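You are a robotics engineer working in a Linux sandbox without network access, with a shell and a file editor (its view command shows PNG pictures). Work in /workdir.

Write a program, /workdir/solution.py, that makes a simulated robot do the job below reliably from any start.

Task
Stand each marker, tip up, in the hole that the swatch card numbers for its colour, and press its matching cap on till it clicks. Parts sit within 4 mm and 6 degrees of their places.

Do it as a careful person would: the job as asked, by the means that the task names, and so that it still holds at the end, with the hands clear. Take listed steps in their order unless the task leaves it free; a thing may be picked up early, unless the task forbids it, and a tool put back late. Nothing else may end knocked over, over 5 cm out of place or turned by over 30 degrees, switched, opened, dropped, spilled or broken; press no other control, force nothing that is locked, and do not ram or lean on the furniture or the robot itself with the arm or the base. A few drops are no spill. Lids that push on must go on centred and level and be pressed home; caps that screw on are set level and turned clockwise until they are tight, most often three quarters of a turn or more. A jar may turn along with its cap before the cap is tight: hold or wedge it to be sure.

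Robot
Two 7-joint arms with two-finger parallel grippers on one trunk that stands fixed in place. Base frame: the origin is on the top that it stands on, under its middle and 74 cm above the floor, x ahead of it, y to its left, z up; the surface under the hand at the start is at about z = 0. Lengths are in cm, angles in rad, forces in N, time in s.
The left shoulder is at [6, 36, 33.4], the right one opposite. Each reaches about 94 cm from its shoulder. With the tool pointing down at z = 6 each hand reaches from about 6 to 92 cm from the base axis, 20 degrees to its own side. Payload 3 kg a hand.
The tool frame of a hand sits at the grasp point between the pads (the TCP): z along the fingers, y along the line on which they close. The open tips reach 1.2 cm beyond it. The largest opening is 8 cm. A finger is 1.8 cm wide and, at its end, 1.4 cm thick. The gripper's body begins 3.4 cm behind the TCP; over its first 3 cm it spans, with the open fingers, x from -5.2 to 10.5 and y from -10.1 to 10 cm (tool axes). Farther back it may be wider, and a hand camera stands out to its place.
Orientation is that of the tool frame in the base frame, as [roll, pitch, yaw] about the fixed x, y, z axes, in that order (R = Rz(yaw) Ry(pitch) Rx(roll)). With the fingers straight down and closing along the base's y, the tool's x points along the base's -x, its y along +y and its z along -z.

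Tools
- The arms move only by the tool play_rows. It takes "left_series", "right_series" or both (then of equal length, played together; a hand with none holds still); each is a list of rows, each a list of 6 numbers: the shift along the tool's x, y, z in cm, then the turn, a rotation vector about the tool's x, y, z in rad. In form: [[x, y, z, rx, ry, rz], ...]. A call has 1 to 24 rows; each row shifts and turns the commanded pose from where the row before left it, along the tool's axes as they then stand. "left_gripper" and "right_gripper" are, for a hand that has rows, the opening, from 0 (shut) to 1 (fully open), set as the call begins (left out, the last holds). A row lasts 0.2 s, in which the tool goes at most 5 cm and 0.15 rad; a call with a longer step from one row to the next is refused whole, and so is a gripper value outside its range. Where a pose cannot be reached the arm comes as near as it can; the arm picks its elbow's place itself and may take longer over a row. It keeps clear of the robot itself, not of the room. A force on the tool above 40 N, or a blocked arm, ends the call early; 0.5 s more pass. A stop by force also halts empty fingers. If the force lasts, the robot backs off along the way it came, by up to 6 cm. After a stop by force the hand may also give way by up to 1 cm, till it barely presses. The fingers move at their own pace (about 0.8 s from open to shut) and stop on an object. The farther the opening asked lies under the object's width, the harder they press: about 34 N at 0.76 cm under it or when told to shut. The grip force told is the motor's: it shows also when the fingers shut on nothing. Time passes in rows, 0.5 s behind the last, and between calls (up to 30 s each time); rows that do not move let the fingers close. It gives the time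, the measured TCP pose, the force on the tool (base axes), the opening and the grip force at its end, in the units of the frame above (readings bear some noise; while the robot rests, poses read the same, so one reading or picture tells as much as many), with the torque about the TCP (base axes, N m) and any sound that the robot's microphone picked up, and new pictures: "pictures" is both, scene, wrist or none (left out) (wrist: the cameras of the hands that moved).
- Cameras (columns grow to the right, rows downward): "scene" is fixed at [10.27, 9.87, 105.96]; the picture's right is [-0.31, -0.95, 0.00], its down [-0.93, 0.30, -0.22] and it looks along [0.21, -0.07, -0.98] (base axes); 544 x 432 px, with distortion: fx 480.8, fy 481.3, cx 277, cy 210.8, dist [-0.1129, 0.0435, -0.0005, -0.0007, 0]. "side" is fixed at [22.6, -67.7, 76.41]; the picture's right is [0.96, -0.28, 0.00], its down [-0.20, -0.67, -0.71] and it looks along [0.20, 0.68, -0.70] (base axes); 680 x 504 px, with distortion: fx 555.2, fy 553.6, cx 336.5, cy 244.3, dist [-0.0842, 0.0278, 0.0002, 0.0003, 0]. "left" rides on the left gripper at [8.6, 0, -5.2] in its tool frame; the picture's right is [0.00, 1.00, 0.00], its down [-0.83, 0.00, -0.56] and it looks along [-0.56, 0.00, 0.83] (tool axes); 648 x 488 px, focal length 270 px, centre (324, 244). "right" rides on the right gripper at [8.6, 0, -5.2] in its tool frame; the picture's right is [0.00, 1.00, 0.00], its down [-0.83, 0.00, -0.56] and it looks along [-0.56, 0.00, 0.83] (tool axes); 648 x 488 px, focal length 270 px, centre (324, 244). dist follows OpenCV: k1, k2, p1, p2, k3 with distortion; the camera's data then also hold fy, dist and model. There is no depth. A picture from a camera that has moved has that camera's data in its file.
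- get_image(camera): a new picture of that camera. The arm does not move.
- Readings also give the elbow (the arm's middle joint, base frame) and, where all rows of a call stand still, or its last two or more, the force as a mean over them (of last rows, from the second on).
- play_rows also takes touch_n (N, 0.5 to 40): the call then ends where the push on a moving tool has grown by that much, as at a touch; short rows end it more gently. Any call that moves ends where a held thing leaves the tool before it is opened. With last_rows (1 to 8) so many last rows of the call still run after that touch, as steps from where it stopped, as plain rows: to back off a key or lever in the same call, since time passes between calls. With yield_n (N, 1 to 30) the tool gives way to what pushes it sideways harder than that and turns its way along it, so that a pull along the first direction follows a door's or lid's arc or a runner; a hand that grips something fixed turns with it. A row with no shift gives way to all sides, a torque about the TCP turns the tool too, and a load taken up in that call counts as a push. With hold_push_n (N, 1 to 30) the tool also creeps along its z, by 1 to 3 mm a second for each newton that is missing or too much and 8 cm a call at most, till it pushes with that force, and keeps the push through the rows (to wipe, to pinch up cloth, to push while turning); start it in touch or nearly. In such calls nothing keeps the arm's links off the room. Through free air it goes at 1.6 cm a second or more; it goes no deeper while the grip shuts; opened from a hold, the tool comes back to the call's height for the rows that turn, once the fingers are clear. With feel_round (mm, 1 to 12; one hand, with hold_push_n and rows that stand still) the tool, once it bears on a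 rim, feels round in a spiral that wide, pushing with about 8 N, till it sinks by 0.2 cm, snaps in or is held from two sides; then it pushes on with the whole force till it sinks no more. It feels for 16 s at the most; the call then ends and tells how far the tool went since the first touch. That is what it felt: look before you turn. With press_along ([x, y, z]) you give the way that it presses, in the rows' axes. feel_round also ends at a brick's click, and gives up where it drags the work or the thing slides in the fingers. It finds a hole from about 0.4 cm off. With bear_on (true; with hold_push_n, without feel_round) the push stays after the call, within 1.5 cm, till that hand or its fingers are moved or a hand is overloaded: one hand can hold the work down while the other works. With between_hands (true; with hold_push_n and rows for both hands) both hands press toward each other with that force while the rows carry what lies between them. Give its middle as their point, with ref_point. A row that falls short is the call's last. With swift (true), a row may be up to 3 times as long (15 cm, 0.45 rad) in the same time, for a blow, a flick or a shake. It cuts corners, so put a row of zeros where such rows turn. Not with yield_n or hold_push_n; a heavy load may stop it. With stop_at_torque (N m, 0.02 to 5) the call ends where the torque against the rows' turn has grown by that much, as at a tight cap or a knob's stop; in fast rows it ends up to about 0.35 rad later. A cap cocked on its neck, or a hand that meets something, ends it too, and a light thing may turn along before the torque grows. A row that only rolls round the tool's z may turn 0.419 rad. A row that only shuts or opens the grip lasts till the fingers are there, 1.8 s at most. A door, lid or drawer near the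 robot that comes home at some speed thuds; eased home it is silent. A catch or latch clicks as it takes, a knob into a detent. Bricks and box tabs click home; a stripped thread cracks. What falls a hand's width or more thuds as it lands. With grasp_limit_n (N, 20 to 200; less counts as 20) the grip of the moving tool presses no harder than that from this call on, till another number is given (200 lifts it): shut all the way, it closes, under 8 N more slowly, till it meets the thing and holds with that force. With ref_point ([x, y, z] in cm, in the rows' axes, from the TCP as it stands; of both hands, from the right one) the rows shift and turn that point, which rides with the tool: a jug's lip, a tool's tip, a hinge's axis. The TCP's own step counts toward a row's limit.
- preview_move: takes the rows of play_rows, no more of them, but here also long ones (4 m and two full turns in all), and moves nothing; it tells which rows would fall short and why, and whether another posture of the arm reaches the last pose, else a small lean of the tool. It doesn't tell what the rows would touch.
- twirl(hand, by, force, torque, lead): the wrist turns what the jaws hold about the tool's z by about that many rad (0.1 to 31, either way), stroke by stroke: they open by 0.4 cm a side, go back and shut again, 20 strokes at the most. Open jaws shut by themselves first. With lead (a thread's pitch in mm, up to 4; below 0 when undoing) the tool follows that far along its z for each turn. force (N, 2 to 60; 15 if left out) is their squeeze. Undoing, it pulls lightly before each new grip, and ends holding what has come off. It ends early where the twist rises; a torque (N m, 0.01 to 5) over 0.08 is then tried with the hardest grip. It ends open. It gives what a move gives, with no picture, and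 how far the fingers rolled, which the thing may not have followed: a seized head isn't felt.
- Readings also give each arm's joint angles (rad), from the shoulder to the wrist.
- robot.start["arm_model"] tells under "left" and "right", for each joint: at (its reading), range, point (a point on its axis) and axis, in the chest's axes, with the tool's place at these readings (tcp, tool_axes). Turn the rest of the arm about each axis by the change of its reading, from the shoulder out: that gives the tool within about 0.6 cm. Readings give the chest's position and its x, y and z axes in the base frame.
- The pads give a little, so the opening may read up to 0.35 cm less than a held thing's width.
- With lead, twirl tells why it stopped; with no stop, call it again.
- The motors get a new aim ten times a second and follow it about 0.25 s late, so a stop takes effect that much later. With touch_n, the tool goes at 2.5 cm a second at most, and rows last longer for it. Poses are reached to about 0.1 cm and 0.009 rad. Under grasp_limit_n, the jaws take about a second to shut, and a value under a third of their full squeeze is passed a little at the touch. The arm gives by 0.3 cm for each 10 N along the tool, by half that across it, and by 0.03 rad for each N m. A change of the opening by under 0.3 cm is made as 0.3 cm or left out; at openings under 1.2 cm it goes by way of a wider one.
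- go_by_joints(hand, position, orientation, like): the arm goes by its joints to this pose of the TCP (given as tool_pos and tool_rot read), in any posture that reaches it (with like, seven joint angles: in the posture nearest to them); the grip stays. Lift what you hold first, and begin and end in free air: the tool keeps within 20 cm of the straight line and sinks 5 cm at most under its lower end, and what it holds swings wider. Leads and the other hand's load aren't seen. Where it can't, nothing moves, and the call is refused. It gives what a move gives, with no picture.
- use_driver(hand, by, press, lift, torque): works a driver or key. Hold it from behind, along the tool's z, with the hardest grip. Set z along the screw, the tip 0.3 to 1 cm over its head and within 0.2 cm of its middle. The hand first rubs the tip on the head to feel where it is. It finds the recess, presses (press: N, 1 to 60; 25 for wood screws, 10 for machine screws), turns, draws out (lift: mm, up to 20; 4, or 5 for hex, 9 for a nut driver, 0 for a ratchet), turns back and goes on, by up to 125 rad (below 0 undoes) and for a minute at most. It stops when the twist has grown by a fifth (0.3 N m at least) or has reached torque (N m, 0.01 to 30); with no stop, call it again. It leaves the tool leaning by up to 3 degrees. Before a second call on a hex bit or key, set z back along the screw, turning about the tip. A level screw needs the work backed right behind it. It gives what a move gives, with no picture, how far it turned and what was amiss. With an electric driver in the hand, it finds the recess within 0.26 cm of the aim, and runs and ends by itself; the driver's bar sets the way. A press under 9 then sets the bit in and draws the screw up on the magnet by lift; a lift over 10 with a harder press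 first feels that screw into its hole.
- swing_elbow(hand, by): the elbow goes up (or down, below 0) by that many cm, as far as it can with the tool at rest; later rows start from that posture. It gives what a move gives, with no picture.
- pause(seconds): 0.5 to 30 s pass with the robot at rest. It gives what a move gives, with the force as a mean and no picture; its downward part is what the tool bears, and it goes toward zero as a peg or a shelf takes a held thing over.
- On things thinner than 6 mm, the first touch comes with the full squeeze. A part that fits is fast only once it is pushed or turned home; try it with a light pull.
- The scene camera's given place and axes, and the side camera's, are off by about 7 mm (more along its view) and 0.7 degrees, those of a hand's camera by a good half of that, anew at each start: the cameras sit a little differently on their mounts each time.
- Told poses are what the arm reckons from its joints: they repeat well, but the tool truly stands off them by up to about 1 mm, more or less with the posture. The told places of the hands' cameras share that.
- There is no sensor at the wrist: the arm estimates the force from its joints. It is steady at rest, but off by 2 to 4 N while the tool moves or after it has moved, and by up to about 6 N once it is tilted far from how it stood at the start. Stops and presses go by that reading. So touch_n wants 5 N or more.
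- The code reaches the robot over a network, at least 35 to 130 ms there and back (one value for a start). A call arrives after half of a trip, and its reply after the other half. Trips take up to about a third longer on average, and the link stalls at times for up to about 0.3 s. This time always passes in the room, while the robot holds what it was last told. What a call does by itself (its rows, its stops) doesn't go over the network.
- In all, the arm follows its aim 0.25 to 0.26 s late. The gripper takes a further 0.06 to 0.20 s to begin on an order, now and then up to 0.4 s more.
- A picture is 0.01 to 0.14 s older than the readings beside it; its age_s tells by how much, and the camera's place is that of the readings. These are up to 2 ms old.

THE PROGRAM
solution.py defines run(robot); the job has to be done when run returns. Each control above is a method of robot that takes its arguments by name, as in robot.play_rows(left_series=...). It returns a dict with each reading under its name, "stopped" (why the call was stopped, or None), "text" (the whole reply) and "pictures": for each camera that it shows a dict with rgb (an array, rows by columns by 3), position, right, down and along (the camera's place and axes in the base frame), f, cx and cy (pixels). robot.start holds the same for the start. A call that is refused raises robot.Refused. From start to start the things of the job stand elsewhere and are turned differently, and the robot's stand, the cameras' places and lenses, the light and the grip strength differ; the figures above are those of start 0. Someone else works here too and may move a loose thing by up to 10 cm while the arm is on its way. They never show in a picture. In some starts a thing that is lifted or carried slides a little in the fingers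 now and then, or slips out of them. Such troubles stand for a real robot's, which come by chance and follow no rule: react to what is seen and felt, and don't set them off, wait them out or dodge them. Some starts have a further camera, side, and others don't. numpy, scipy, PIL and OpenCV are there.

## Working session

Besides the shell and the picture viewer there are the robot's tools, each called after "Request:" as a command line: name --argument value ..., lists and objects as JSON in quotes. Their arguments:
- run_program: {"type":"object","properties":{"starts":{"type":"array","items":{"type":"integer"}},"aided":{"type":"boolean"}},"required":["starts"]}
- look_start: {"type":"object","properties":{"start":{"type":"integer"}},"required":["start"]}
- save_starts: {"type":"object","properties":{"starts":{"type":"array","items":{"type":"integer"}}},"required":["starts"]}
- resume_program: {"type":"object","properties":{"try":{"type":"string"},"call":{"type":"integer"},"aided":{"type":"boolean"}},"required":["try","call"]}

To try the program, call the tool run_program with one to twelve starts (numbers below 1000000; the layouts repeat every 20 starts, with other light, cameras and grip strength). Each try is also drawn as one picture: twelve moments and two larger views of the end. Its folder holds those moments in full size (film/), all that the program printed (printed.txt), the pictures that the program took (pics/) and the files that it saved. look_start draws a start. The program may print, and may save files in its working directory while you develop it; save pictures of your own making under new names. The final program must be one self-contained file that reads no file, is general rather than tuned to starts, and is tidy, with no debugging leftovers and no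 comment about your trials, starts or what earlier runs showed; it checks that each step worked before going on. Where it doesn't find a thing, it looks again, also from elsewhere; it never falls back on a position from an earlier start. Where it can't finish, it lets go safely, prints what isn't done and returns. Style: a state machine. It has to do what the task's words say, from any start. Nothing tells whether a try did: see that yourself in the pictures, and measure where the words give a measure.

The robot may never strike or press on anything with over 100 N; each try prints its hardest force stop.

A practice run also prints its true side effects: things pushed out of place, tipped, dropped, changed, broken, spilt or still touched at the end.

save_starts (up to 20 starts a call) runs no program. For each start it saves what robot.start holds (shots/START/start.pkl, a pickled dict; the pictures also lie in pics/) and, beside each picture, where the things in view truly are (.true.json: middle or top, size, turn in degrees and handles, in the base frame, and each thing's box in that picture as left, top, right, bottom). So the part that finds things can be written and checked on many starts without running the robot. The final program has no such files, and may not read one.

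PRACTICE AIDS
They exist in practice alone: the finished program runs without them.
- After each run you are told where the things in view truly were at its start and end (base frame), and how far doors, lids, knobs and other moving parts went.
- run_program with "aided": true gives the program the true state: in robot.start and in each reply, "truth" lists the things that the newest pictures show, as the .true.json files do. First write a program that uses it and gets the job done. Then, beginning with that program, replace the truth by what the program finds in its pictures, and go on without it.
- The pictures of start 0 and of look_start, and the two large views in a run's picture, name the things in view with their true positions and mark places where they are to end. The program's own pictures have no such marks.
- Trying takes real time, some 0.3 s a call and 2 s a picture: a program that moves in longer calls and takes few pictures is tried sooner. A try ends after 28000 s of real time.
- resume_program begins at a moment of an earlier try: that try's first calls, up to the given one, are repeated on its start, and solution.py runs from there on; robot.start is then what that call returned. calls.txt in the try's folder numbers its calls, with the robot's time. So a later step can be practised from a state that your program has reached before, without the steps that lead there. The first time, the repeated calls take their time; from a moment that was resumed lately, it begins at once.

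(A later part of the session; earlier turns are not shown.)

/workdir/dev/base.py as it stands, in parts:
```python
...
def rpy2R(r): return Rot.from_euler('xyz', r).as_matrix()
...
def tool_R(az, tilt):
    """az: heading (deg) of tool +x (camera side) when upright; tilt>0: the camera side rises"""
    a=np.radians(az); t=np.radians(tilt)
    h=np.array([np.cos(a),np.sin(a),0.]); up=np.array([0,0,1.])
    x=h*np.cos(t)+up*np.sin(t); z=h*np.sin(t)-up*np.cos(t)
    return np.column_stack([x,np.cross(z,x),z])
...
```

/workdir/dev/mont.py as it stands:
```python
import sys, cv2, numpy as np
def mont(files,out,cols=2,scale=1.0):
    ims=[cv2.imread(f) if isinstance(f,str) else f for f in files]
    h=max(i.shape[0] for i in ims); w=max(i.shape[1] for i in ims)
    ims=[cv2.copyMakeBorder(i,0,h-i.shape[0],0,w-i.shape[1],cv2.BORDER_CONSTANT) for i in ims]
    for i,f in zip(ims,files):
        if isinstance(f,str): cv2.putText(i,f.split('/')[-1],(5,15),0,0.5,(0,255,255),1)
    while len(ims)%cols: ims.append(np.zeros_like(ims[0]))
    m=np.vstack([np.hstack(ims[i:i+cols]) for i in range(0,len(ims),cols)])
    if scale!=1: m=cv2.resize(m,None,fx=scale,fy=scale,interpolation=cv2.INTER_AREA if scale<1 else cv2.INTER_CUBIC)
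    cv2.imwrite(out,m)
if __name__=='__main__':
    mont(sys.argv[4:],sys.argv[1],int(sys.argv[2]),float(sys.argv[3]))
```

View /workdir/dev/m1.png

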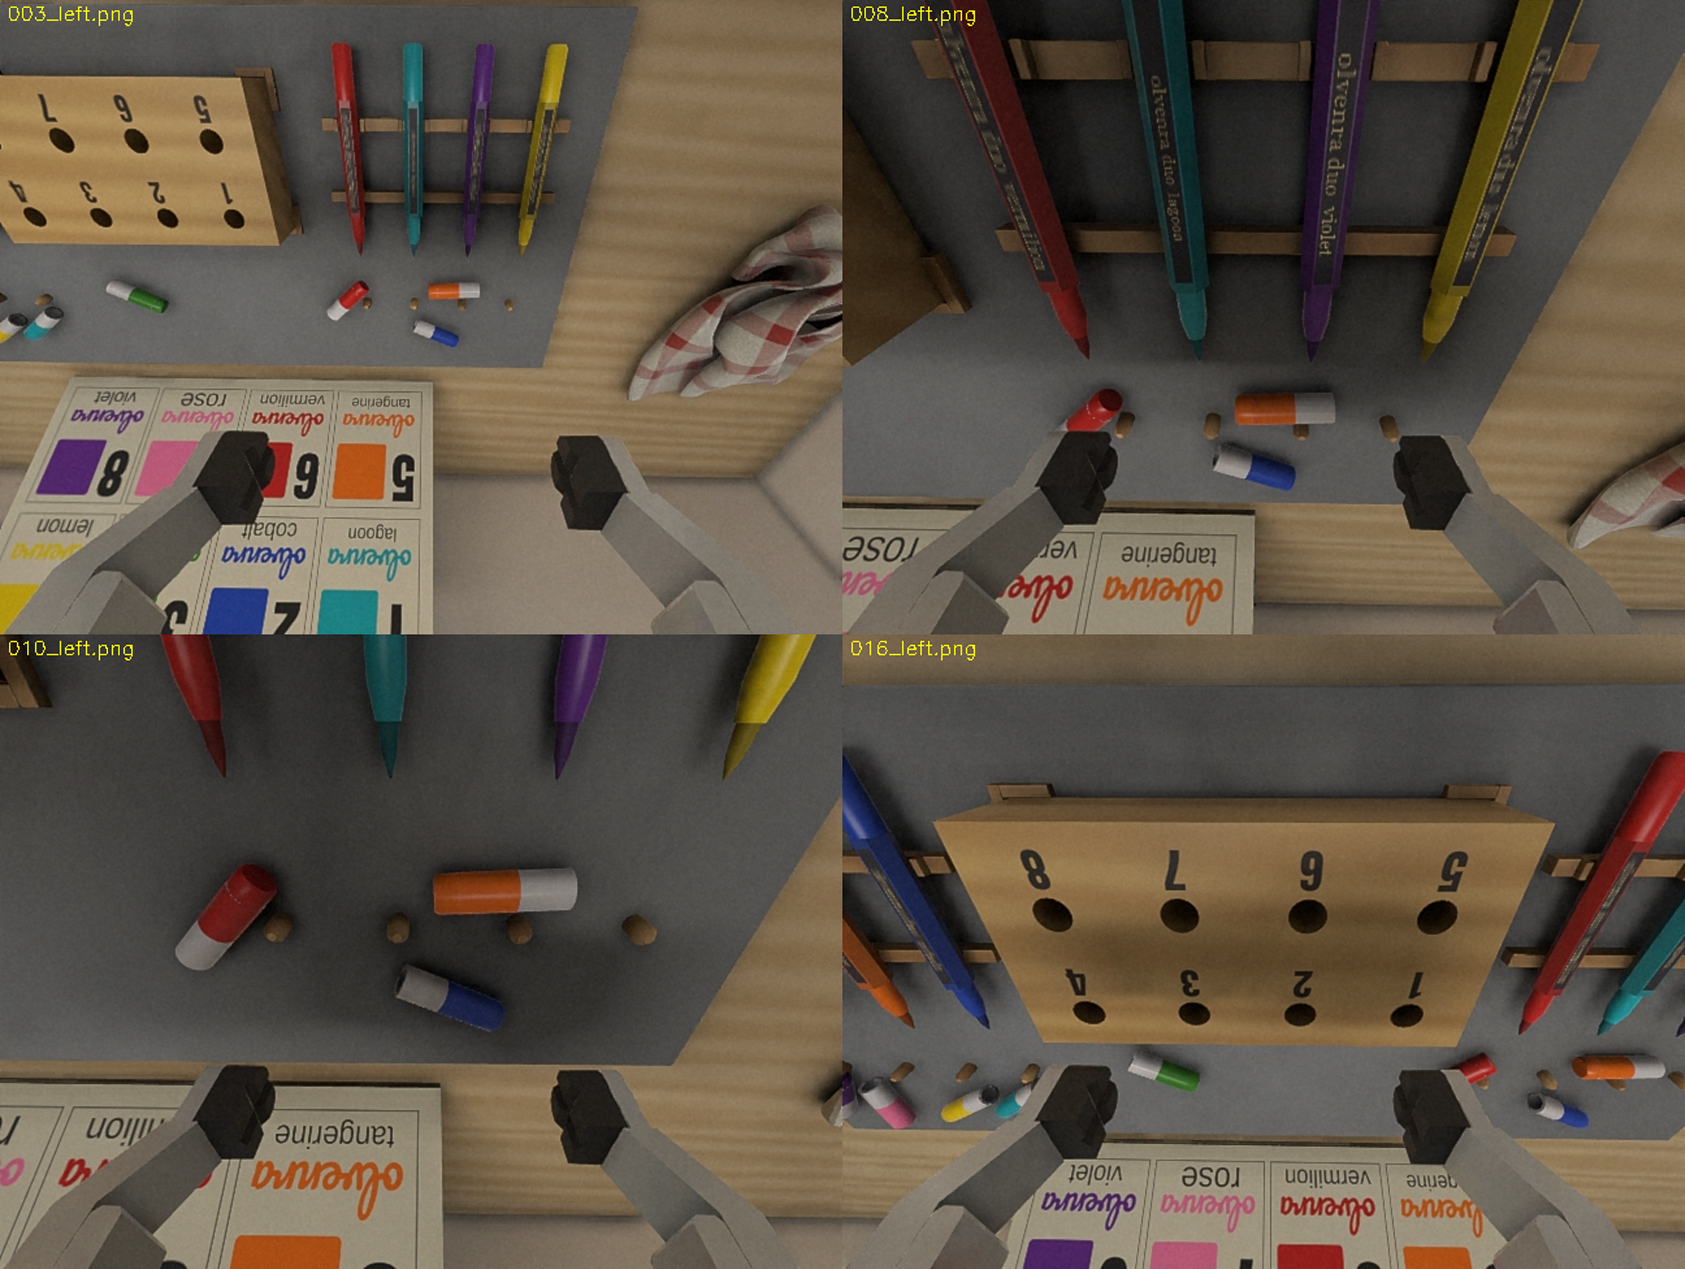

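View /workdir/dev/m2.png

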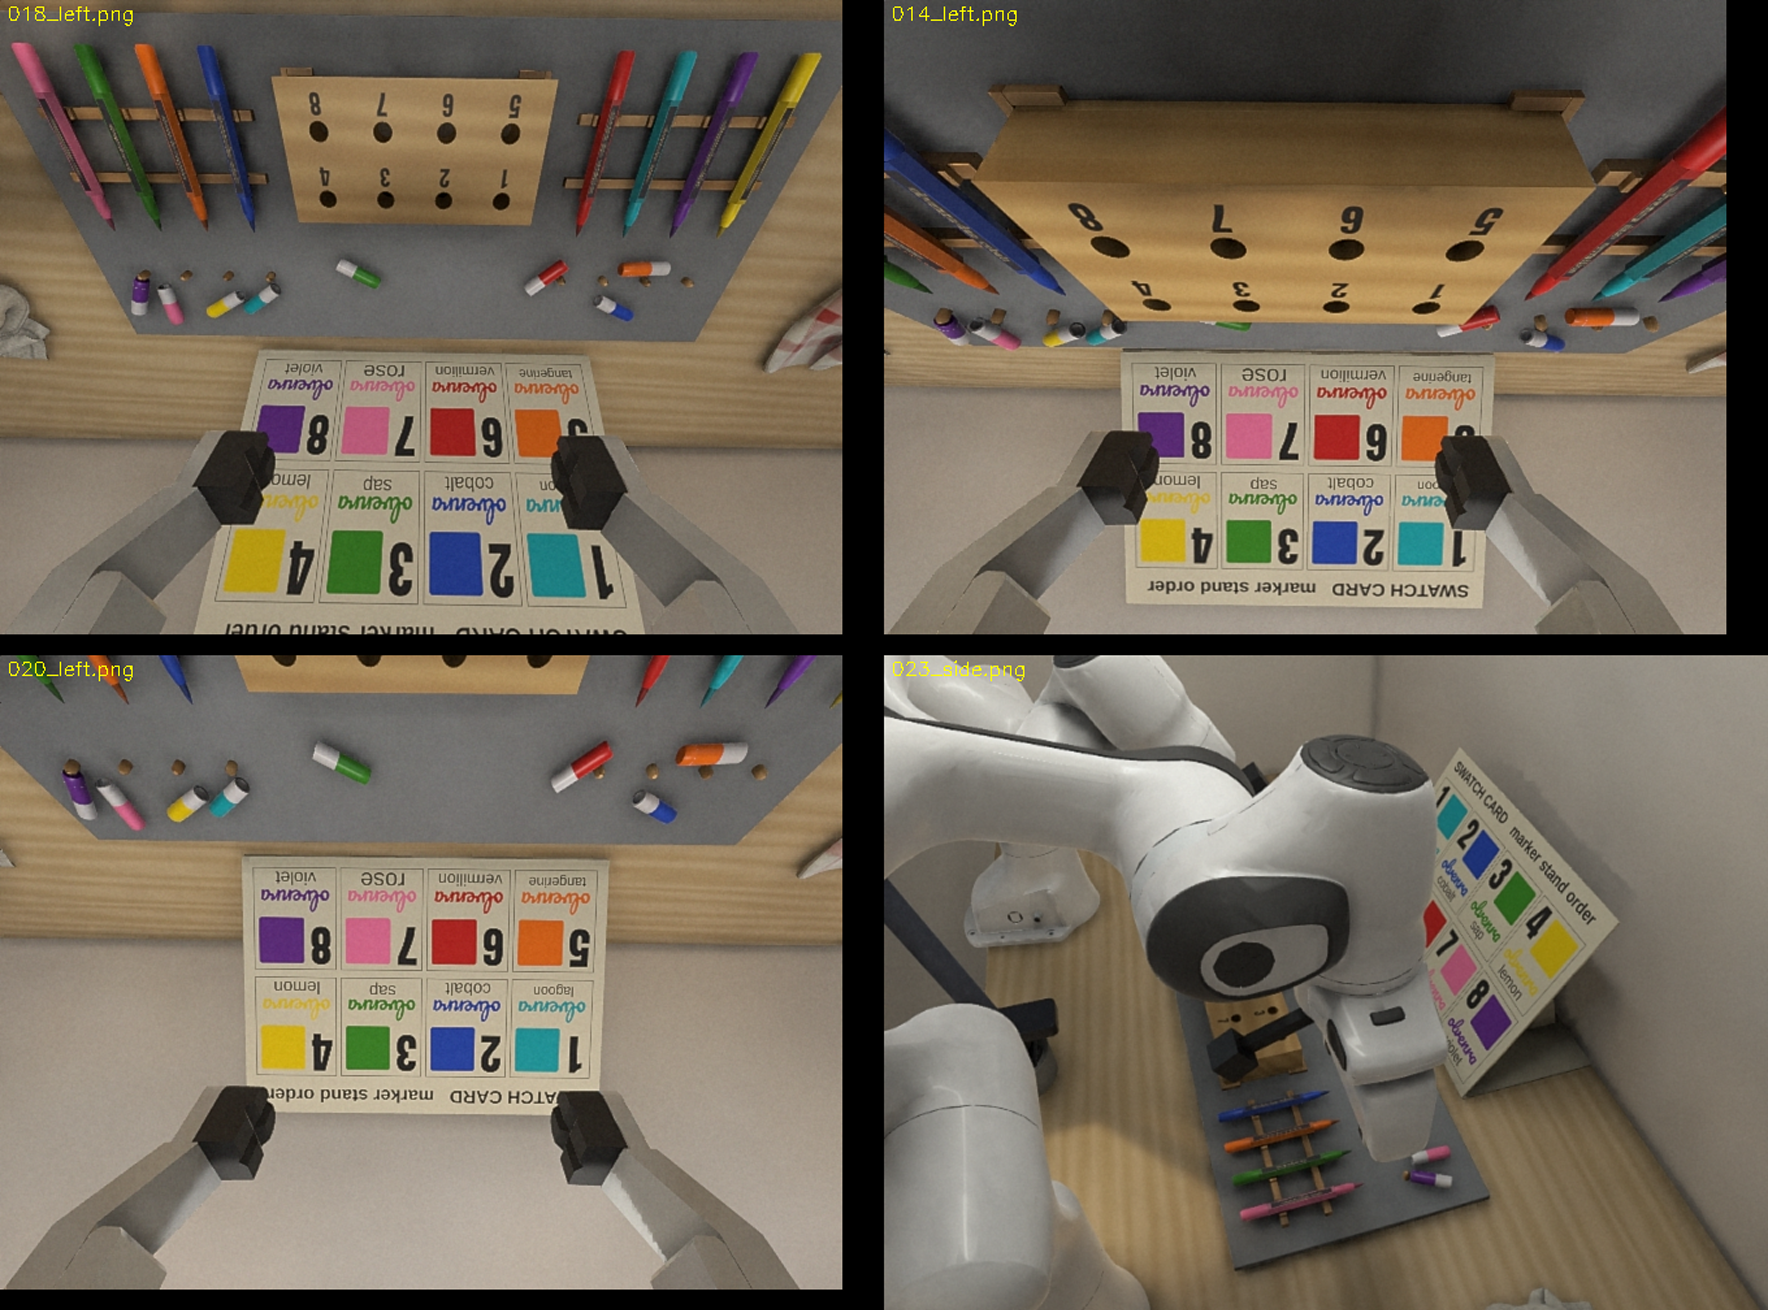

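```bash
cd /workdir; cat > dev/kin.py <<'EOF'
import numpy as np
from scipy.spatial.transform import Rotation as Rot
def axrot(a,t):
    x,y,z=a; c=np.cos(t); s=np.sin(t); C=1-c
    return np.array([[c+x*x*C,x*y*C-z*s,x*z*C+y*s],[y*x*C+z*s,c+y*y*C,y*z*C-x*s],[z*x*C-y*s,z*y*C+x*s,c+z*z*C]])
def logR(R): return Rot.from_matrix(R).as_rotvec()
class Arm:
    def __init__(s,start,h):
        m=start['arm_model'][h]; c=np.array(start['chest position'])
        s.at=np.array(m['at']); s.rng=np.array(m['range']); s.pt=np.array(m['point'])+c
        s.ax=np.array(m['axis']); s.ax/=np.linalg.norm(s.ax,axis=1)[:,None]
        s.tcp=np.array(m['tcp'])+c; u,_,vt=np.linalg.svd(np.array(m['tool_axes']).T); s.R=u@vt
    def fk(s,q):
        R=np.eye(3); t=np.zeros(3); P=[];A=[]
        for i in range(7):
            P.append(R@s.pt[i]+t); A.append(R@s.ax[i])
            Ri=axrot(s.ax[i],q[i]-s.at[i]); t=t+R@(s.pt[i]-Ri@s.pt[i]); R=R@Ri
        return R@s.tcp+t,R@s.R,np.array(P),np.array(A)
    def step(s,q,p,R,L=100.,iters=20):
        q=np.array(q,float)
        for _ in range(iters):
            pp,RR,P,A=s.fk(q)
            e=np.r_[(p-pp)/L,logR(R@RR.T)]
            if np.abs(e).max()<1e-5: break
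            J=np.vstack([np.cross(A,pp-P).T/L,A.T])
            q=q+J.T@np.linalg.solve(J@J.T+1e-6*np.eye(6),e)
        return q
    def line(s,q,p,R,n=20):
        p0,R0,_,_=s.fk(q); rv=logR(R0.T@R); out=[]
        for i in range(1,n+1):
            q=s.step(q,p0+(np.array(p)-p0)*i/n,R0@Rot.from_rotvec(rv*i/n).as_matrix()); out.append(q)
        return np.array(out)
EOF
cat > dev/t1.py <<'EOF'
import pickle,sys; sys.path.insert(0,'dev')
from kin import *; from base import *
np.set_printoptions(precision=3,suppress=True,linewidth=150)
st=pickle.load(open('shots/0/start.pkl','rb')); a=Arm(st,'left')
log=pickle.load(open('runs/002_start0/log.pkl','rb'))
q=a.at
for d in log[:8]:
    s=d['state']; qn=np.array(s['left_joint angles']); p,R,P,A=a.fk(qn)
    pt=np.array(s['left_tool_pos']); Rt=rpy2R(s['left_tool_rot'])
    print('fkerr',p-pt,logR(R@Rt.T),'elbow',P[3],s['left_elbow'])
    print('  pred',a.line(q,pt,Rt)[-1],'\n  real',qn); q=qn
    Rc=np.column_stack([d['right'],d['down'],d['along']])
    print('  cam in tool',Rt.T@(d['position']-pt),(Rt.T@Rc).T.ravel())
EOF
python3 dev/t1.py
```

```text
fkerr [ 0.027 -0.023  0.006] [ 0.001  0.    -0.001] elbow [-5.103 37.088 64.1  ] [-5.12, 37.12, 64.09]
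  pred [ 0.28  -0.593  0.244  2.854  0.176  0.872  0.37 ] 
  real [ 0.278 -0.592  0.246  2.852  0.176  0.873  0.37 ]
  cam in tool [ 8.634 -0.047 -5.236] [ 0.     1.     0.    -0.828  0.001 -0.561 -0.561 -0.     0.828]
fkerr [0.012 0.032 0.041] [-0.     0.001 -0.001] elbow [-20.186  17.093  38.155] [-20.19, 17.11, 38.21]
  pred [ 0.223 -0.542  0.463  3.165  0.136  0.198  0.533] 
  real [-0.368 -1.442  1.487  3.032  1.569  1.124 -0.283]
  cam in tool [ 8.606 -0.023 -5.261] [-0.001  1.     0.001 -0.828 -0.    -0.561 -0.561 -0.001  0.828]
fkerr [ 0.002  0.009 -0.027] [ 0.002 -0.    -0.003] elbow [-1.638  9.275 50.552] [-1.59, 9.32, 50.59]
  pred [-0.936 -1.296  1.717  2.745  1.604  1.254 -0.527] 
  real [-0.995 -0.955  1.737  2.747  1.457  0.937 -0.517]
  cam in tool [ 8.628 -0.027 -5.246] [ 0.001  1.    -0.    -0.826  0.001 -0.564 -0.564  0.001  0.826]
fkerr [0.062 0.034 0.032] [-0.001 -0.001  0.002] elbow [ 5.511  6.975 48.378] [5.5, 7.01, 48.41]
  pred [-1.272 -1.016  1.814  2.497  1.38   0.995 -0.501] 
  real [-1.274 -1.016  1.813  2.496  1.381  0.995 -0.501]
  cam in tool [ 8.65  -0.044 -5.233] [ 0.001  1.     0.002 -0.826  0.002 -0.564 -0.564 -0.001  0.826]
fkerr [0.067 0.039 0.013] [0.    0.    0.002] elbow [-13.421  20.612  54.67 ] [-13.49, 20.59, 54.72]
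  pred [-0.248 -1.207  1.764  2.662  1.345  0.662  0.412] 
  real [-0.339 -0.778  1.789  2.723  0.885  0.298  0.684]
  cam in tool [ 8.595 -0.026 -5.233] [-0.     1.    -0.    -0.828 -0.    -0.561 -0.561  0.     0.828]
fkerr [ 0.016 -0.016 -0.001] [ 0.    -0.    -0.001] elbow [ 1.081 18.679 60.655] [1.09, 18.7, 60.72]
  pred [-0.839 -0.46   1.884  2.531  0.819  0.626  0.358] 
  real [-0.843 -0.456  1.887  2.531  0.813  0.623  0.361]
  cam in tool [ 8.626 -0.026 -5.247] [ 0.001  1.     0.001 -0.827  0.001 -0.562 -0.562 -0.     0.827]
fkerr [-0.004  0.011 -0.043] [0.001 0.002 0.   ] elbow [-4.741 24.233 61.914] [-4.8, 24.21, 61.9]
  pred [-0.346 -0.577  1.153  2.373  0.589  1.099  0.451] 
  real [-0.339 -0.565  1.148  2.374  0.578  1.094  0.459]
  cam in tool [ 8.584 -0.065 -5.28 ] [-0.001  1.    -0.002 -0.827 -0.002 -0.562 -0.562  0.001  0.827]
fkerr [ 0.007 -0.04   0.037] [-0.001  0.     0.001] elbow [-14.194  23.373  55.741] [-14.2, 23.4, 55.7]
  pred [-0.224 -0.874  1.241  2.59   0.641  0.671  0.535] 
  real [-0.225 -0.874  1.241  2.588  0.641  0.672  0.536]
  cam in tool [ 8.622 -0.056 -5.27 ] [-0.001  1.    -0.001 -0.827 -0.001 -0.562 -0.562  0.     0.827]
```

```bash
cd /workdir; cat > dev/e2.py <<'EOF'
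def run(robot):
    b=B(robot)
    b.go('right',[45,-40,35],tool_R(180,0))
    b.go('left',[40,10,28],tool_R(180,20))
    def view(c,az,tilt):
        R=tool_R(az,tilt); b.go('left',np.array(c)-R@[8.6,0,-5.2],R); b.pic('left')
    view([32,0,32],180,34); view([32,0,20],180,34); view([24,0,18],180,5)
    view([32,0,22],135,34); view([32,0,22],90,34); view([32,8,20],90,10)
    view([32,0,22],180,34); view([32,0,22],225,34);view([32,0,22],270,34); view([32,-8,20],270,10)
    view([32,0,22],330,25); view([32,0,25],180,34)
    view([32,21,18],180,34); view([45,20,16],180,20)
    b.go('left',[35,5,25],tool_R(180,30))
    for th in (30,45,60):
        b.go('left',[25,0,12],tool_R(180,th),grip=0.0)
        rep=b.go('left',[25,0,3],tool_R(180,th),step=0.4,touch_n=5)
        print('TOUCH',th,b.pose('left')[0],rep['stopped'],rep['left_moment'])
        b.pic('side')
        b.go('left',[25,0,12],tool_R(180,th))
    b.go('left',[30,0,20],tool_R(180,20))
    b.go('left',[32.5,0,9],tool_R(180,0))
    rep=b.go('left',[32.5,0,3],tool_R(180,0),step=0.3,touch_n=5)
    print('TOUCH top',b.pose('left')[0],rep['stopped'],rep['left_contact_force'])
    b.pic('left')
    b.go('left',[32.5,0,15],tool_R(180,0))
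    b.go('left',[45,3,8],tool_R(180,0))
    rep=b.go('left',[45,3,0],tool_R(180,0),step=0.35,touch_n=5)
    print('TOUCH mat',b.pose('left')[0],rep['stopped'],rep['left_contact_force'])
    b.go('left',[40,3,20],tool_R(180,0))
    # look at the other hand
    b.go('left',[42,15,30],tool_R(90,0))
    b.go('right',[42,-18,30],tool_R(180,0),grip=0.3)
    b.go('left',[42,0,22],tool_R(90,-50)); b.pic('left')
    b.go('right',[42,-18,25],tool_R(180,0)); b.pic('left')
    b.go('right',[42,-18,25],tool_R(90,0)); b.pic('left')
    b.go('right',[42,-18,25],tool_R(90,-40)); b.pic('left'); b.pic('right')
    b.save()
EOF
cat dev/base.py dev/e2.py > solution.py
cat > dev/t2.py <<'EOF'
import pickle,sys; sys.path.insert(0,'dev')
from kin import *; from base import *
np.set_printoptions(precision=2,suppress=True,linewidth=150)
st=pickle.load(open('shots/0/start.pkl','rb')); A={h:Arm(st,h) for h in('left','right')}
Q={h:A[h].at for h in A}
class FB:
    def __init__(s,r): pass
    def go(s,h,p,R,**k):
        t=A[h].line(Q[h],np.array(p,float),R); Q[h]=t[-1]
        m=np.minimum(t-A[h].rng[:,0],A[h].rng[:,1]-t).min(0)
        print(h,np.array(p),Q[h],'margin',m.min().round(2),m.argmin(),'elbow',A[h].fk(Q[h])[2][3]); 
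        import collections; return collections.defaultdict(str)
    def pic(s,*a): pass
    def pose(s,h): return [0]
    def save(s): pass
B=FB
exec(open(sys.argv[1]).read()); run(None)
EOF
python3 dev/t2.py dev/e2.py
```

```text
right [ 45 -40  35] [ 0.03 -0.5  -0.12  2.52 -0.06  1.12 -0.05] margin 0.52 3 elbow [ -1.86 -37.25  65.09]
left [40 10 28] [ 0.29 -0.13  0.27  2.32  0.23  1.26  0.46] margin 0.72 3 elbow [ 8.97 32.77 65.78]
left [36.22 -0.   22.88] [0.38 0.17 0.36 2.14 0.34 1.32 0.58] margin 0.73 3 elbow [16.93 28.56 63.28]
left [36.22 -0.   10.88] [0.41 0.4  0.34 2.18 0.3  1.05 0.54] margin 0.86 3 elbow [22.81 25.76 59.48]
left [32.11 -0.   12.07] [0.59 0.13 0.34 2.55 0.05 0.52 0.87] margin 0.49 3 elbow [14.4  27.17 63.72]
left [34.99 -2.99 12.88] [ 0.55  0.48  0.38  1.97 -0.09  1.31  0.21] margin 0.51 3 elbow [22.67 22.21 57.9 ]
left [32.   -4.22 12.88] [ 0.65  0.45  0.46  2.05 -0.45  1.29 -0.18] margin 0.99 3 elbow [19.89 20.75 58.74]
left [32.    0.43 13.39] [ 0.45  0.13  0.5   2.49 -0.25  0.7  -0.41] margin 0.54 3 elbow [14.33 27.58 63.85]
left [36.22 -0.   12.88] [0.39 0.36 0.36 2.18 0.3  1.09 0.55] margin 0.57 3 elbow [21.88 26.4  60.3 ]
left [34.99  2.99 12.88] [0.32 0.15 0.37 2.51 0.85 0.75 0.77] margin 0.52 3 elbow [16.68 29.24 63.53]
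left [32.    4.22 12.88] [0.42 0.01 0.49 2.71 1.74 0.35 0.82] margin 0.33 3 elbow [11.34 29.37 64.95]
left [32.   -0.43 13.39] [0.56 0.07 0.4  2.66 0.27 0.29 2.27] margin -0.2 6 elbow [12.53 28.18 64.45]
left [27.15  2.8  13.65] [ 0.68 -0.04  0.17  2.76 -1.56  0.13  5.01] margin -2.93 6 elbow [10.51 30.54 65.3 ]
left [36.22 -0.   15.88] [ 0.02  1.26  1.22  1.51 -3.76 -1.4   4.42] margin -3.73 6 elbow [36.73 27.48 40.54]
left [36.22 21.    8.88] [-0.51  1.17  1.12  2.02 -3.88 -1.23  4.22] margin -2.34 6 elbow [36.27 44.32 42.5 ]
left [51.3  20.    8.17] [-0.34  1.26  1.09  1.52 -4.04 -1.34  4.06] margin -2.14 6 elbow [37.93 39.67 39.32]
left [35  5 25] [-0.19  1.03  1.36  1.75 -3.67 -1.4   4.46] margin -2.38 6 elbow [34.99 33.23 48.24]
left [25  0 12] [ 0.03  1.11  1.2   1.92 -3.77 -1.06  4.63] margin -2.55 6 elbow [35.49 27.49 44.63]
left [25  0  3] [ 0.11  1.25  1.06  1.85 -3.88 -0.97  4.6 ] margin -2.55 6 elbow [36.35 25.56 39.56]
TOUCH 30 0  
left [25  0 12] [ 0.03  1.11  1.2   1.92 -3.77 -1.06  4.63] margin -2.55 6 elbow [35.49 27.49 44.64]
left [25  0 12] [ 0.    1.31  1.21  1.78 -3.67 -1.21  4.5 ] margin -2.54 6 elbow [37.28 28.14 38.7 ]
left [25  0  3] [ 0.07  1.46  1.09  1.67 -3.76 -1.16  4.43] margin -2.42 6 elbow [37.29 26.57 33.21]
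TOUCH 45 0  
left [25  0 12] [ 0.    1.31  1.21  1.78 -3.67 -1.21  4.5 ] margin -2.43 6 elbow [37.28 28.14 38.7 ]
left [25  0 12] [ 0.01  1.49  1.22  1.64 -3.56 -1.35  4.42] margin -2.42 6 elbow [37.7  28.06 33.16]
left [25  0  3] [ 0.07  1.64  1.12  1.48 -3.65 -1.34  4.32] margin -2.34 6 elbow [36.65 26.31 27.54]
TOUCH 60 0  
left [25  0 12] [ 0.01  1.49  1.22  1.64 -3.56 -1.35  4.42] margin -2.34 6 elbow [37.7  28.06 33.16]
left [30  0 20] [-0.03  0.95  1.29  1.87 -3.78 -1.18  4.64] margin -2.56 6 elbow [33.28 28.76 49.88]
left [32.5  0.   9. ] [ 0.19  0.84  1.01  2.04 -4.12 -0.86  4.92] margin -2.85 6 elbow [30.65 24.18 51.32]
left [32.5  0.   3. ] [ 0.28  0.92  0.89  2.02 -4.23 -0.78  5.  ] margin -2.93 6 elbow [31.43 22.03 48.44]
TOUCH top 0  
left [32.5  0.  15. ] [ 0.1   0.77  1.13  2.02 -4.02 -0.95  4.85] margin -2.92 6 elbow [29.59 26.12 53.75]
left [45  3  8] [ 0.05  1.01  0.98  1.74 -4.15 -0.99  4.59] margin -2.76 6 elbow [34.86 27.58 46.22]
left [45  3  0] [ 0.13  1.14  0.87  1.69 -4.25 -0.89  4.64] margin -2.56 6 elbow [35.84 25.76 41.94]
TOUCH mat 0  
left [40  3 20] [-0.07  0.78  1.19  1.88 -3.97 -1.09  4.61] margin -2.57 6 elbow [30.95 29.96 53.63]
left [42 15 30] [-0.6   1.    1.73  2.06 -4.13 -1.43  3.03] margin -2.45 6 elbow [31.9  43.93 51.69]
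right [ 42 -18  30] [ 0.24 -0.41  0.21  2.58  0.1   0.97  0.38] margin 0.44 3 elbow [  0.42 -35.58  65.59]
left [42  0 22] [-0.69  1.28  1.69  2.27 -4.43 -0.6   3.16] margin -1.56 4 elbow [34.35 48.73 43.51]
right [ 42 -18  25] [ 0.24 -0.33  0.23  2.65  0.1   0.82  0.39] margin 0.39 3 elbow [  3.   -34.82  65.91]
right [ 42 -18  25] [ 0.   -0.36  0.47  2.64  0.22  0.83  1.87] margin 0.21 6 elbow [  1.8  -32.26  65.59]
right [ 42 -18  25] [-0.16 -0.09  0.84  2.38 -0.48  1.32  2.48] margin -0.4 6 elbow [  9.63 -30.34  65.38]
```

```bash
cd /workdir; python3 - <<'EOF'
s=open('dev/e2.py').read()
s=s.replace("""    view([32,0,22],180,34); view([32,0,22],225,34);view([32,0,22],270,34); view([32,-8,20],270,10)
    view([32,0,22],330,25); view([32,0,25],180,34)
""","""    view([32,0,22],45,25); view([40,0,20],0,0); view([32,0,22],90,20); view([32,0,25],180,34)
""")
s=s.replace("tool_R(90,0)); b.pic('left')\n    b.go('right',[42,-18,25],tool_R(90,-40))","tool_R(270,0)); b.pic('left')\n    b.go('right',[42,-18,25],tool_R(270,-40))")
open('dev/e2.py','w').write(s)
EOF
cat dev/base.py dev/e2.py > solution.py; python3 dev/t2.py dev/e2.py
```

```text
right [ 45 -40  35] [ 0.03 -0.5  -0.12  2.52 -0.06  1.12 -0.05] margin 0.52 3 elbow [ -1.86 -37.25  65.09]
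left [40 10 28] [ 0.29 -0.13  0.27  2.32  0.23  1.26  0.46] margin 0.72 3 elbow [ 8.97 32.77 65.78]
left [36.22 -0.   22.88] [0.38 0.17 0.36 2.14 0.34 1.32 0.58] margin 0.73 3 elbow [16.93 28.56 63.28]
left [36.22 -0.   10.88] [0.41 0.4  0.34 2.18 0.3  1.05 0.54] margin 0.86 3 elbow [22.81 25.76 59.48]
left [32.11 -0.   12.07] [0.59 0.13 0.34 2.55 0.05 0.52 0.87] margin 0.49 3 elbow [14.4  27.17 63.72]
left [34.99 -2.99 12.88] [ 0.55  0.48  0.38  1.97 -0.09  1.31  0.21] margin 0.51 3 elbow [22.67 22.21 57.9 ]
left [32.   -4.22 12.88] [ 0.65  0.45  0.46  2.05 -0.45  1.29 -0.18] margin 0.99 3 elbow [19.89 20.75 58.74]
left [32.    0.43 13.39] [ 0.45  0.13  0.5   2.49 -0.25  0.7  -0.41] margin 0.54 3 elbow [14.33 27.58 63.85]
left [28.04 -3.96 13.65] [ 0.6   0.2   0.57  2.4  -0.69  0.88 -0.66] margin 0.55 3 elbow [14.36 24.85 62.95]
left [31.4  0.  14.8] [ 0.33  0.03  0.62  2.6  -0.04  0.52 -2.16] margin 0.44 3 elbow [11.78 28.95 64.78]
left [32.   -6.3  14.17] [ 0.62  0.33  0.46  2.16 -0.36  1.03 -0.25] margin 0.45 3 elbow [17.92 23.03 60.92]
left [36.22 -0.   15.88] [0.44 0.29 0.31 2.17 0.33 1.17 0.54] margin 0.86 3 elbow [19.98 26.73 61.45]
left [36.22 21.    8.88] [0.24 0.2  0.13 2.54 0.22 0.98 0.2 ] margin 0.5 3 elbow [19.58 31.63 62.8 ]
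left [51.3  20.    8.17] [0.24 0.4  0.07 2.21 0.1  0.87 0.23] margin 0.52 3 elbow [25.13 30.78 59.38]
left [35  5 25] [ 0.41 -0.02  0.27  2.29  0.34  1.31  0.52] margin 0.72 3 elbow [11.73 31.11 65.2 ]
left [25  0 12] [0.55 0.17 0.39 2.49 0.47 0.88 0.58] margin 0.55 3 elbow [15.32 26.62 63.28]
left [25  0  3] [0.58 0.43 0.37 2.45 0.44 0.66 0.54] margin 0.55 3 elbow [21.43 22.48 58.84]
TOUCH 30 0  
left [25  0 12] [0.55 0.17 0.4  2.49 0.47 0.88 0.58] margin 0.55 3 elbow [15.32 26.63 63.28]
left [25  0 12] [0.48 0.29 0.38 2.36 0.52 1.12 0.49] margin 0.56 3 elbow [19.26 25.66 61.42]
left [25  0  3] [0.51 0.54 0.35 2.31 0.49 0.94 0.44] margin 0.68 3 elbow [24.57 22.33 56.56]
TOUCH 45 0  
left [25  0 12] [0.48 0.29 0.38 2.36 0.52 1.12 0.49] margin 0.68 3 elbow [19.26 25.67 61.42]
left [25  0 12] [0.42 0.45 0.37 2.22 0.55 1.36 0.45] margin 0.69 3 elbow [23.55 24.83 58.61]
left [25  0  3] [0.46 0.68 0.33 2.15 0.51 1.21 0.4 ] margin 0.82 3 elbow [27.99 22.09 53.17]
TOUCH 60 0  
left [25  0 12] [0.42 0.45 0.37 2.22 0.55 1.36 0.45] margin 0.81 3 elbow [23.55 24.84 58.61]
left [30  0 20] [ 0.51 -0.02  0.39  2.44  0.34  0.97  0.67] margin 0.6 3 elbow [10.61 29.9  65.17]
left [32.5  0.   9. ] [ 0.61  0.22  0.29  2.57 -0.17  0.37  1.06] margin 0.47 3 elbow [16.5  25.7  62.58]
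left [32.5  0.   3. ] [ 0.7   0.4   0.18  2.53 -0.31  0.23  1.16] margin 0.47 3 elbow [20.24 22.1  59.32]
TOUCH top 0  
left [32.5  0.  15. ] [ 0.58  0.04  0.35  2.58 -0.03  0.53  0.96] margin 0.46 3 elbow [11.95 28.7  64.69]
left [45  3  8] [ 0.47  0.37  0.21  2.35 -0.17  0.44  0.83] margin 0.47 3 elbow [21.99 25.89 60.05]
left [45  3  0] [ 0.54  0.58  0.13  2.29 -0.25  0.28  0.89] margin 0.69 3 elbow [26.24 22.73 55.36]
TOUCH mat 0  
left [40  3 20] [ 0.47 -0.01  0.3   2.47  0.01  0.69  0.77] margin 0.57 3 elbow [11.53 30.46 65.12]
left [42 15 30] [ 0.52 -0.36  0.01  2.54  0.    0.96 -1.05] margin 0.5 3 elbow [ 3.07 37.6  65.9 ]
right [ 42 -18  30] [ 0.24 -0.41  0.21  2.58  0.1   0.97  0.38] margin 0.44 3 elbow [  0.42 -35.58  65.59]
left [42  0 22] [ 0.92 -0.02 -0.23  2.51  1.57  0.63 -2.24] margin 0.42 3 elbow [12.1  31.21 65.14]
right [ 42 -18  25] [ 0.24 -0.33  0.23  2.65  0.1   0.82  0.39] margin 0.39 3 elbow [  3.   -34.82  65.91]
right [ 42 -18  25] [ 0.47 -0.32 -0.    2.65 -0.    0.82 -1.11] margin 0.39 3 elbow [  4.07 -37.01  66.  ]
right [ 42 -18  25] [ 0.75 -0.4  -0.48  2.76  0.82  0.69 -1.92] margin 0.27 3 elbow [  4.58 -42.5   65.39]
```

Request:
run_program --starts '[0]'

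```text
start 0: the program ran to its end; ended at 80 s after 58 calls; force stops 0; side effects: none; picture: runs/003_start0/film.png
truly, at the start (base frame, cm): broad marker middle [31.6, 19.5, 2.5], turned 90.0 degrees; broad marker middle [31.6, -16.0, 2.5], turned 90.0 degrees; broad marker middle [31.6, -25.0, 2.5], turned 90.0 degrees; broad marker middle [31.6, 28.5, 2.5], turned 90.0 degrees; broad marker middle [31.6, -20.5, 2.5], turned 90.0 degrees; broad marker middle [31.6, 15.0, 2.5], turned 90.0 degrees; broad marker middle [31.6, -29.5, 2.5], turned 90.0 degrees; broad marker middle [31.6, 24.0, 2.5], turned 90.0 degrees; marker cap middle [46.7, -17.5, 1.8], turned -137.0 degrees; marker cap middle [47.3, 21.6, 1.8], turned -18.0 degrees; marker cap middle [43.4, -6.5, 1.8], turned -23.0 degrees; marker cap middle [47.4, -21.7, 1.8], turned -142.0 degrees; marker cap middle [42.4, 23.1, 1.8], turned -170.0 degrees; marker cap middle [43.6, 13.2, 1.8], turned 52.0 degrees; marker cap middle [47.6, -27.9, 1.8], turned -85.0 degrees; marker cap middle [46.5, -30.9, 1.8], turned 71.0 degrees
truly, at the end (base frame, cm): broad marker middle [31.7, 19.5, 2.5], turned 90.0 degrees; broad marker middle [31.7, -16.0, 2.5], turned 90.0 degrees; broad marker middle [31.7, -25.0, 2.5], turned 90.0 degrees; broad marker middle [31.7, 28.5, 2.5], turned 90.0 degrees; broad marker middle [31.7, -20.5, 2.5], turned 90.0 degrees; broad marker middle [31.7, 15.0, 2.5], turned 90.0 degrees; broad marker middle [31.7, -29.5, 2.5], turned 90.0 degrees; broad marker middle [31.7, 24.0, 2.5], turned 90.0 degrees; marker cap middle [46.6, -17.6, 1.8], turned -144.0 degrees; marker cap middle [47.5, 21.5, 1.8], turned -26.0 degrees; marker cap middle [43.6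, -6.6, 1.8], turned -30.0 degrees; marker cap middle [47.3, -21.8, 1.8], turned -149.0 degrees; marker cap middle [42.2, 23.1, 1.8], turned -177.0 degrees; marker cap middle [43.7, 13.4, 1.8], turned 44.0 degrees; marker cap middle [47.6, -28.1, 1.8], turned -92.0 degrees; marker cap middle [46.6, -30.7, 1.8], turned 63.0 degrees
0.536, 1.346, 0.463] F [0.3, -1.8, -1.1] w 0.0
left err [0.06 0.01 0.03] [-0.003  0.01   0.003] q [0.475, -0.019, 0.412, 2.435, 0.347, 0.984, 0.658] F [-0.5, -1.0, 0.7] w 0.0
left err [0.02 0.04 0.03] [ 0.    -0.003  0.002] q [0.585, 0.218, 0.318, 2.571, -0.195, 0.368, 1.079] F [-0.9, 0.0, 0.9] w 0.0
STOPPED stopped in row 10 (left hand): the force on the tool changed by as much as was asked; the commanded pose now lies on the row's line, as far along as the tool got
left err [ 0.07 -0.03  3.54] [-0.002 -0.003 -0.001] q [0.618, 0.295, 0.269, 2.555, -0.264, 0.309, 1.129] F [0.1, -0.7, 0.7] w 0.0
TOUCH top [ 3.257e+01 -3.000e-02  6.540e+00] stopped in row 10 (left hand): the force on the tool changed by as much as was asked; the commanded pose now lies on the row's line, as far along as the tool got [0.1, -0.7, 0.7]
left err [-0.05 -0.01  0.  ] [0.002 0.004 0.   ] q [0.538, 0.038, 0.396, 2.574, -0.024, 0.534, 0.953] F [0.4, 0.4, -0.3] w 0.0
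left err [ 0.04  0.06 -0.03] [ 0.002 -0.    -0.002] q [0.44, 0.368, 0.239, 2.351, -0.204, 0.442, 0.846] F [-2.6, 0.4, 1.6] w 0.0
STOPPED stopped in row 18 (left hand): the force on the tool changed by as much as was asked; the commanded pose now lies on the row's line, as far along as the tool got
left err [0.08 0.07 2.38] [ 0.002 -0.    -0.002] q [0.492, 0.517, 0.171, 2.313, -0.269, 0.33, 0.895] F [0.4, 0.6, 2.1] w 0.0
TOUCH mat [45.08  3.07  2.38] stopped in row 18 (left hand): the force on the tool changed by as much as was asked; the commanded pose now lies on the row's line, as far along as the tool got [0.4, 0.6, 2.1]
left err [-0.09 -0.03 -0.01] [ 0.001 -0.003 -0.002] q [0.435, -0.017, 0.339, 2.47, 0.003, 0.684, 0.77] F [1.1, 0.3, 0.0] w 0.0
left err [-0.05  0.   -0.07] [-0.002 -0.004  0.   ] q [0.485, -0.361, 0.042, 2.541, 0.017, 0.956, -1.056] F [0.5, -1.4, 0.2] w 0.0
right err [-0.07 -0.12  0.04] [ 0.004 -0.    -0.002] q [0.234, -0.419, 0.22, 2.581, 0.11, 0.972, 0.375] F [0.8, 1.0, -1.8] w 2.38
left err [ 0.01 -0.07  0.02] [-0.003 -0.001 -0.003] q [0.862, -0.014, -0.182, 2.508, 1.567, 0.639, -2.239] F [-2.2, 1.0, 1.0] w 0.0
right err [ 0.01  0.01 -0.03] [ 0.002 -0.    -0.002] q [0.23, -0.33, 0.237, 2.646, 0.106, 0.819, 0.384] F [0.5, 0.7, -2.2] w 2.38
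right err [-0.03  0.01 -0.08] [-0.007 -0.     0.007] q [0.454, -0.319, 0.012, 2.646, -0.002, 0.819, -1.11] F [0.2, -1.4, 0.1] w 2.38
right err [0.08 0.02 0.05] [-0.    -0.001 -0.003] q [0.728, -0.393, -0.452, 2.763, 0.834, 0.695, -1.925] F [-2.7, 1.1, -2.5] w 2.38
```

```bash
cd /workdir; grep TOUCH runs/003_start0/printed.txt | cut -c1-60; ls runs/003_start0/pics/*.png; P=runs/003_start0/pics; python3 dev/mont.py dev/m1.png 2 1.3 $(ls $P/*left.png | tail -4);  python3 dev/mont.py dev/m2.png 3 0.9 $(ls $P/*left.png | head -13 | tail -12)
```

```text
TOUCH 30 [25.    0.    4.86] stopped in row 20 (left hand): 
TOUCH 45 [25.   -0.05  5.86] stopped in row 18 (left hand): 
TOUCH 60 [25.   -0.03  7.59] stopped in row 13 (left hand): 
TOUCH top [ 3.257e+01 -3.000e-02  6.540e+00] stopped in row 
TOUCH mat [45.08  3.07  2.38] stopped in row 18 (left hand):
runs/003_start0/pics/000_left.png
runs/003_start0/pics/000_right.png
runs/003_start0/pics/000_scene.png
runs/003_start0/pics/000_side.png
runs/003_start0/pics/005_left.png
runs/003_start0/pics/007_left.png
runs/003_start0/pics/009_left.png
runs/003_start0/pics/012_left.png
runs/003_start0/pics/014_left.png
runs/003_start0/pics/016_left.png
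runs/003_start0/pics/019_left.png
runs/003_start0/pics/021_left.png
runs/003_start0/pics/024_left.png
runs/003_start0/pics/026_left.png
runs/003_start0/pics/029_left.png
runs/003_start0/pics/031_left.png
runs/003_start0/pics/036_side.png
runs/003_start0/pics/042_side.png
runs/003_start0/pics/047_side.png
runs/003_start0/pics/053_left.png
runs/003_start0/pics/063_left.png
runs/003_start0/pics/065_left.png
runs/003_start0/pics/068_left.png
runs/003_start0/pics/070_left.png
runs/003_start0/pics/071_right.png
```

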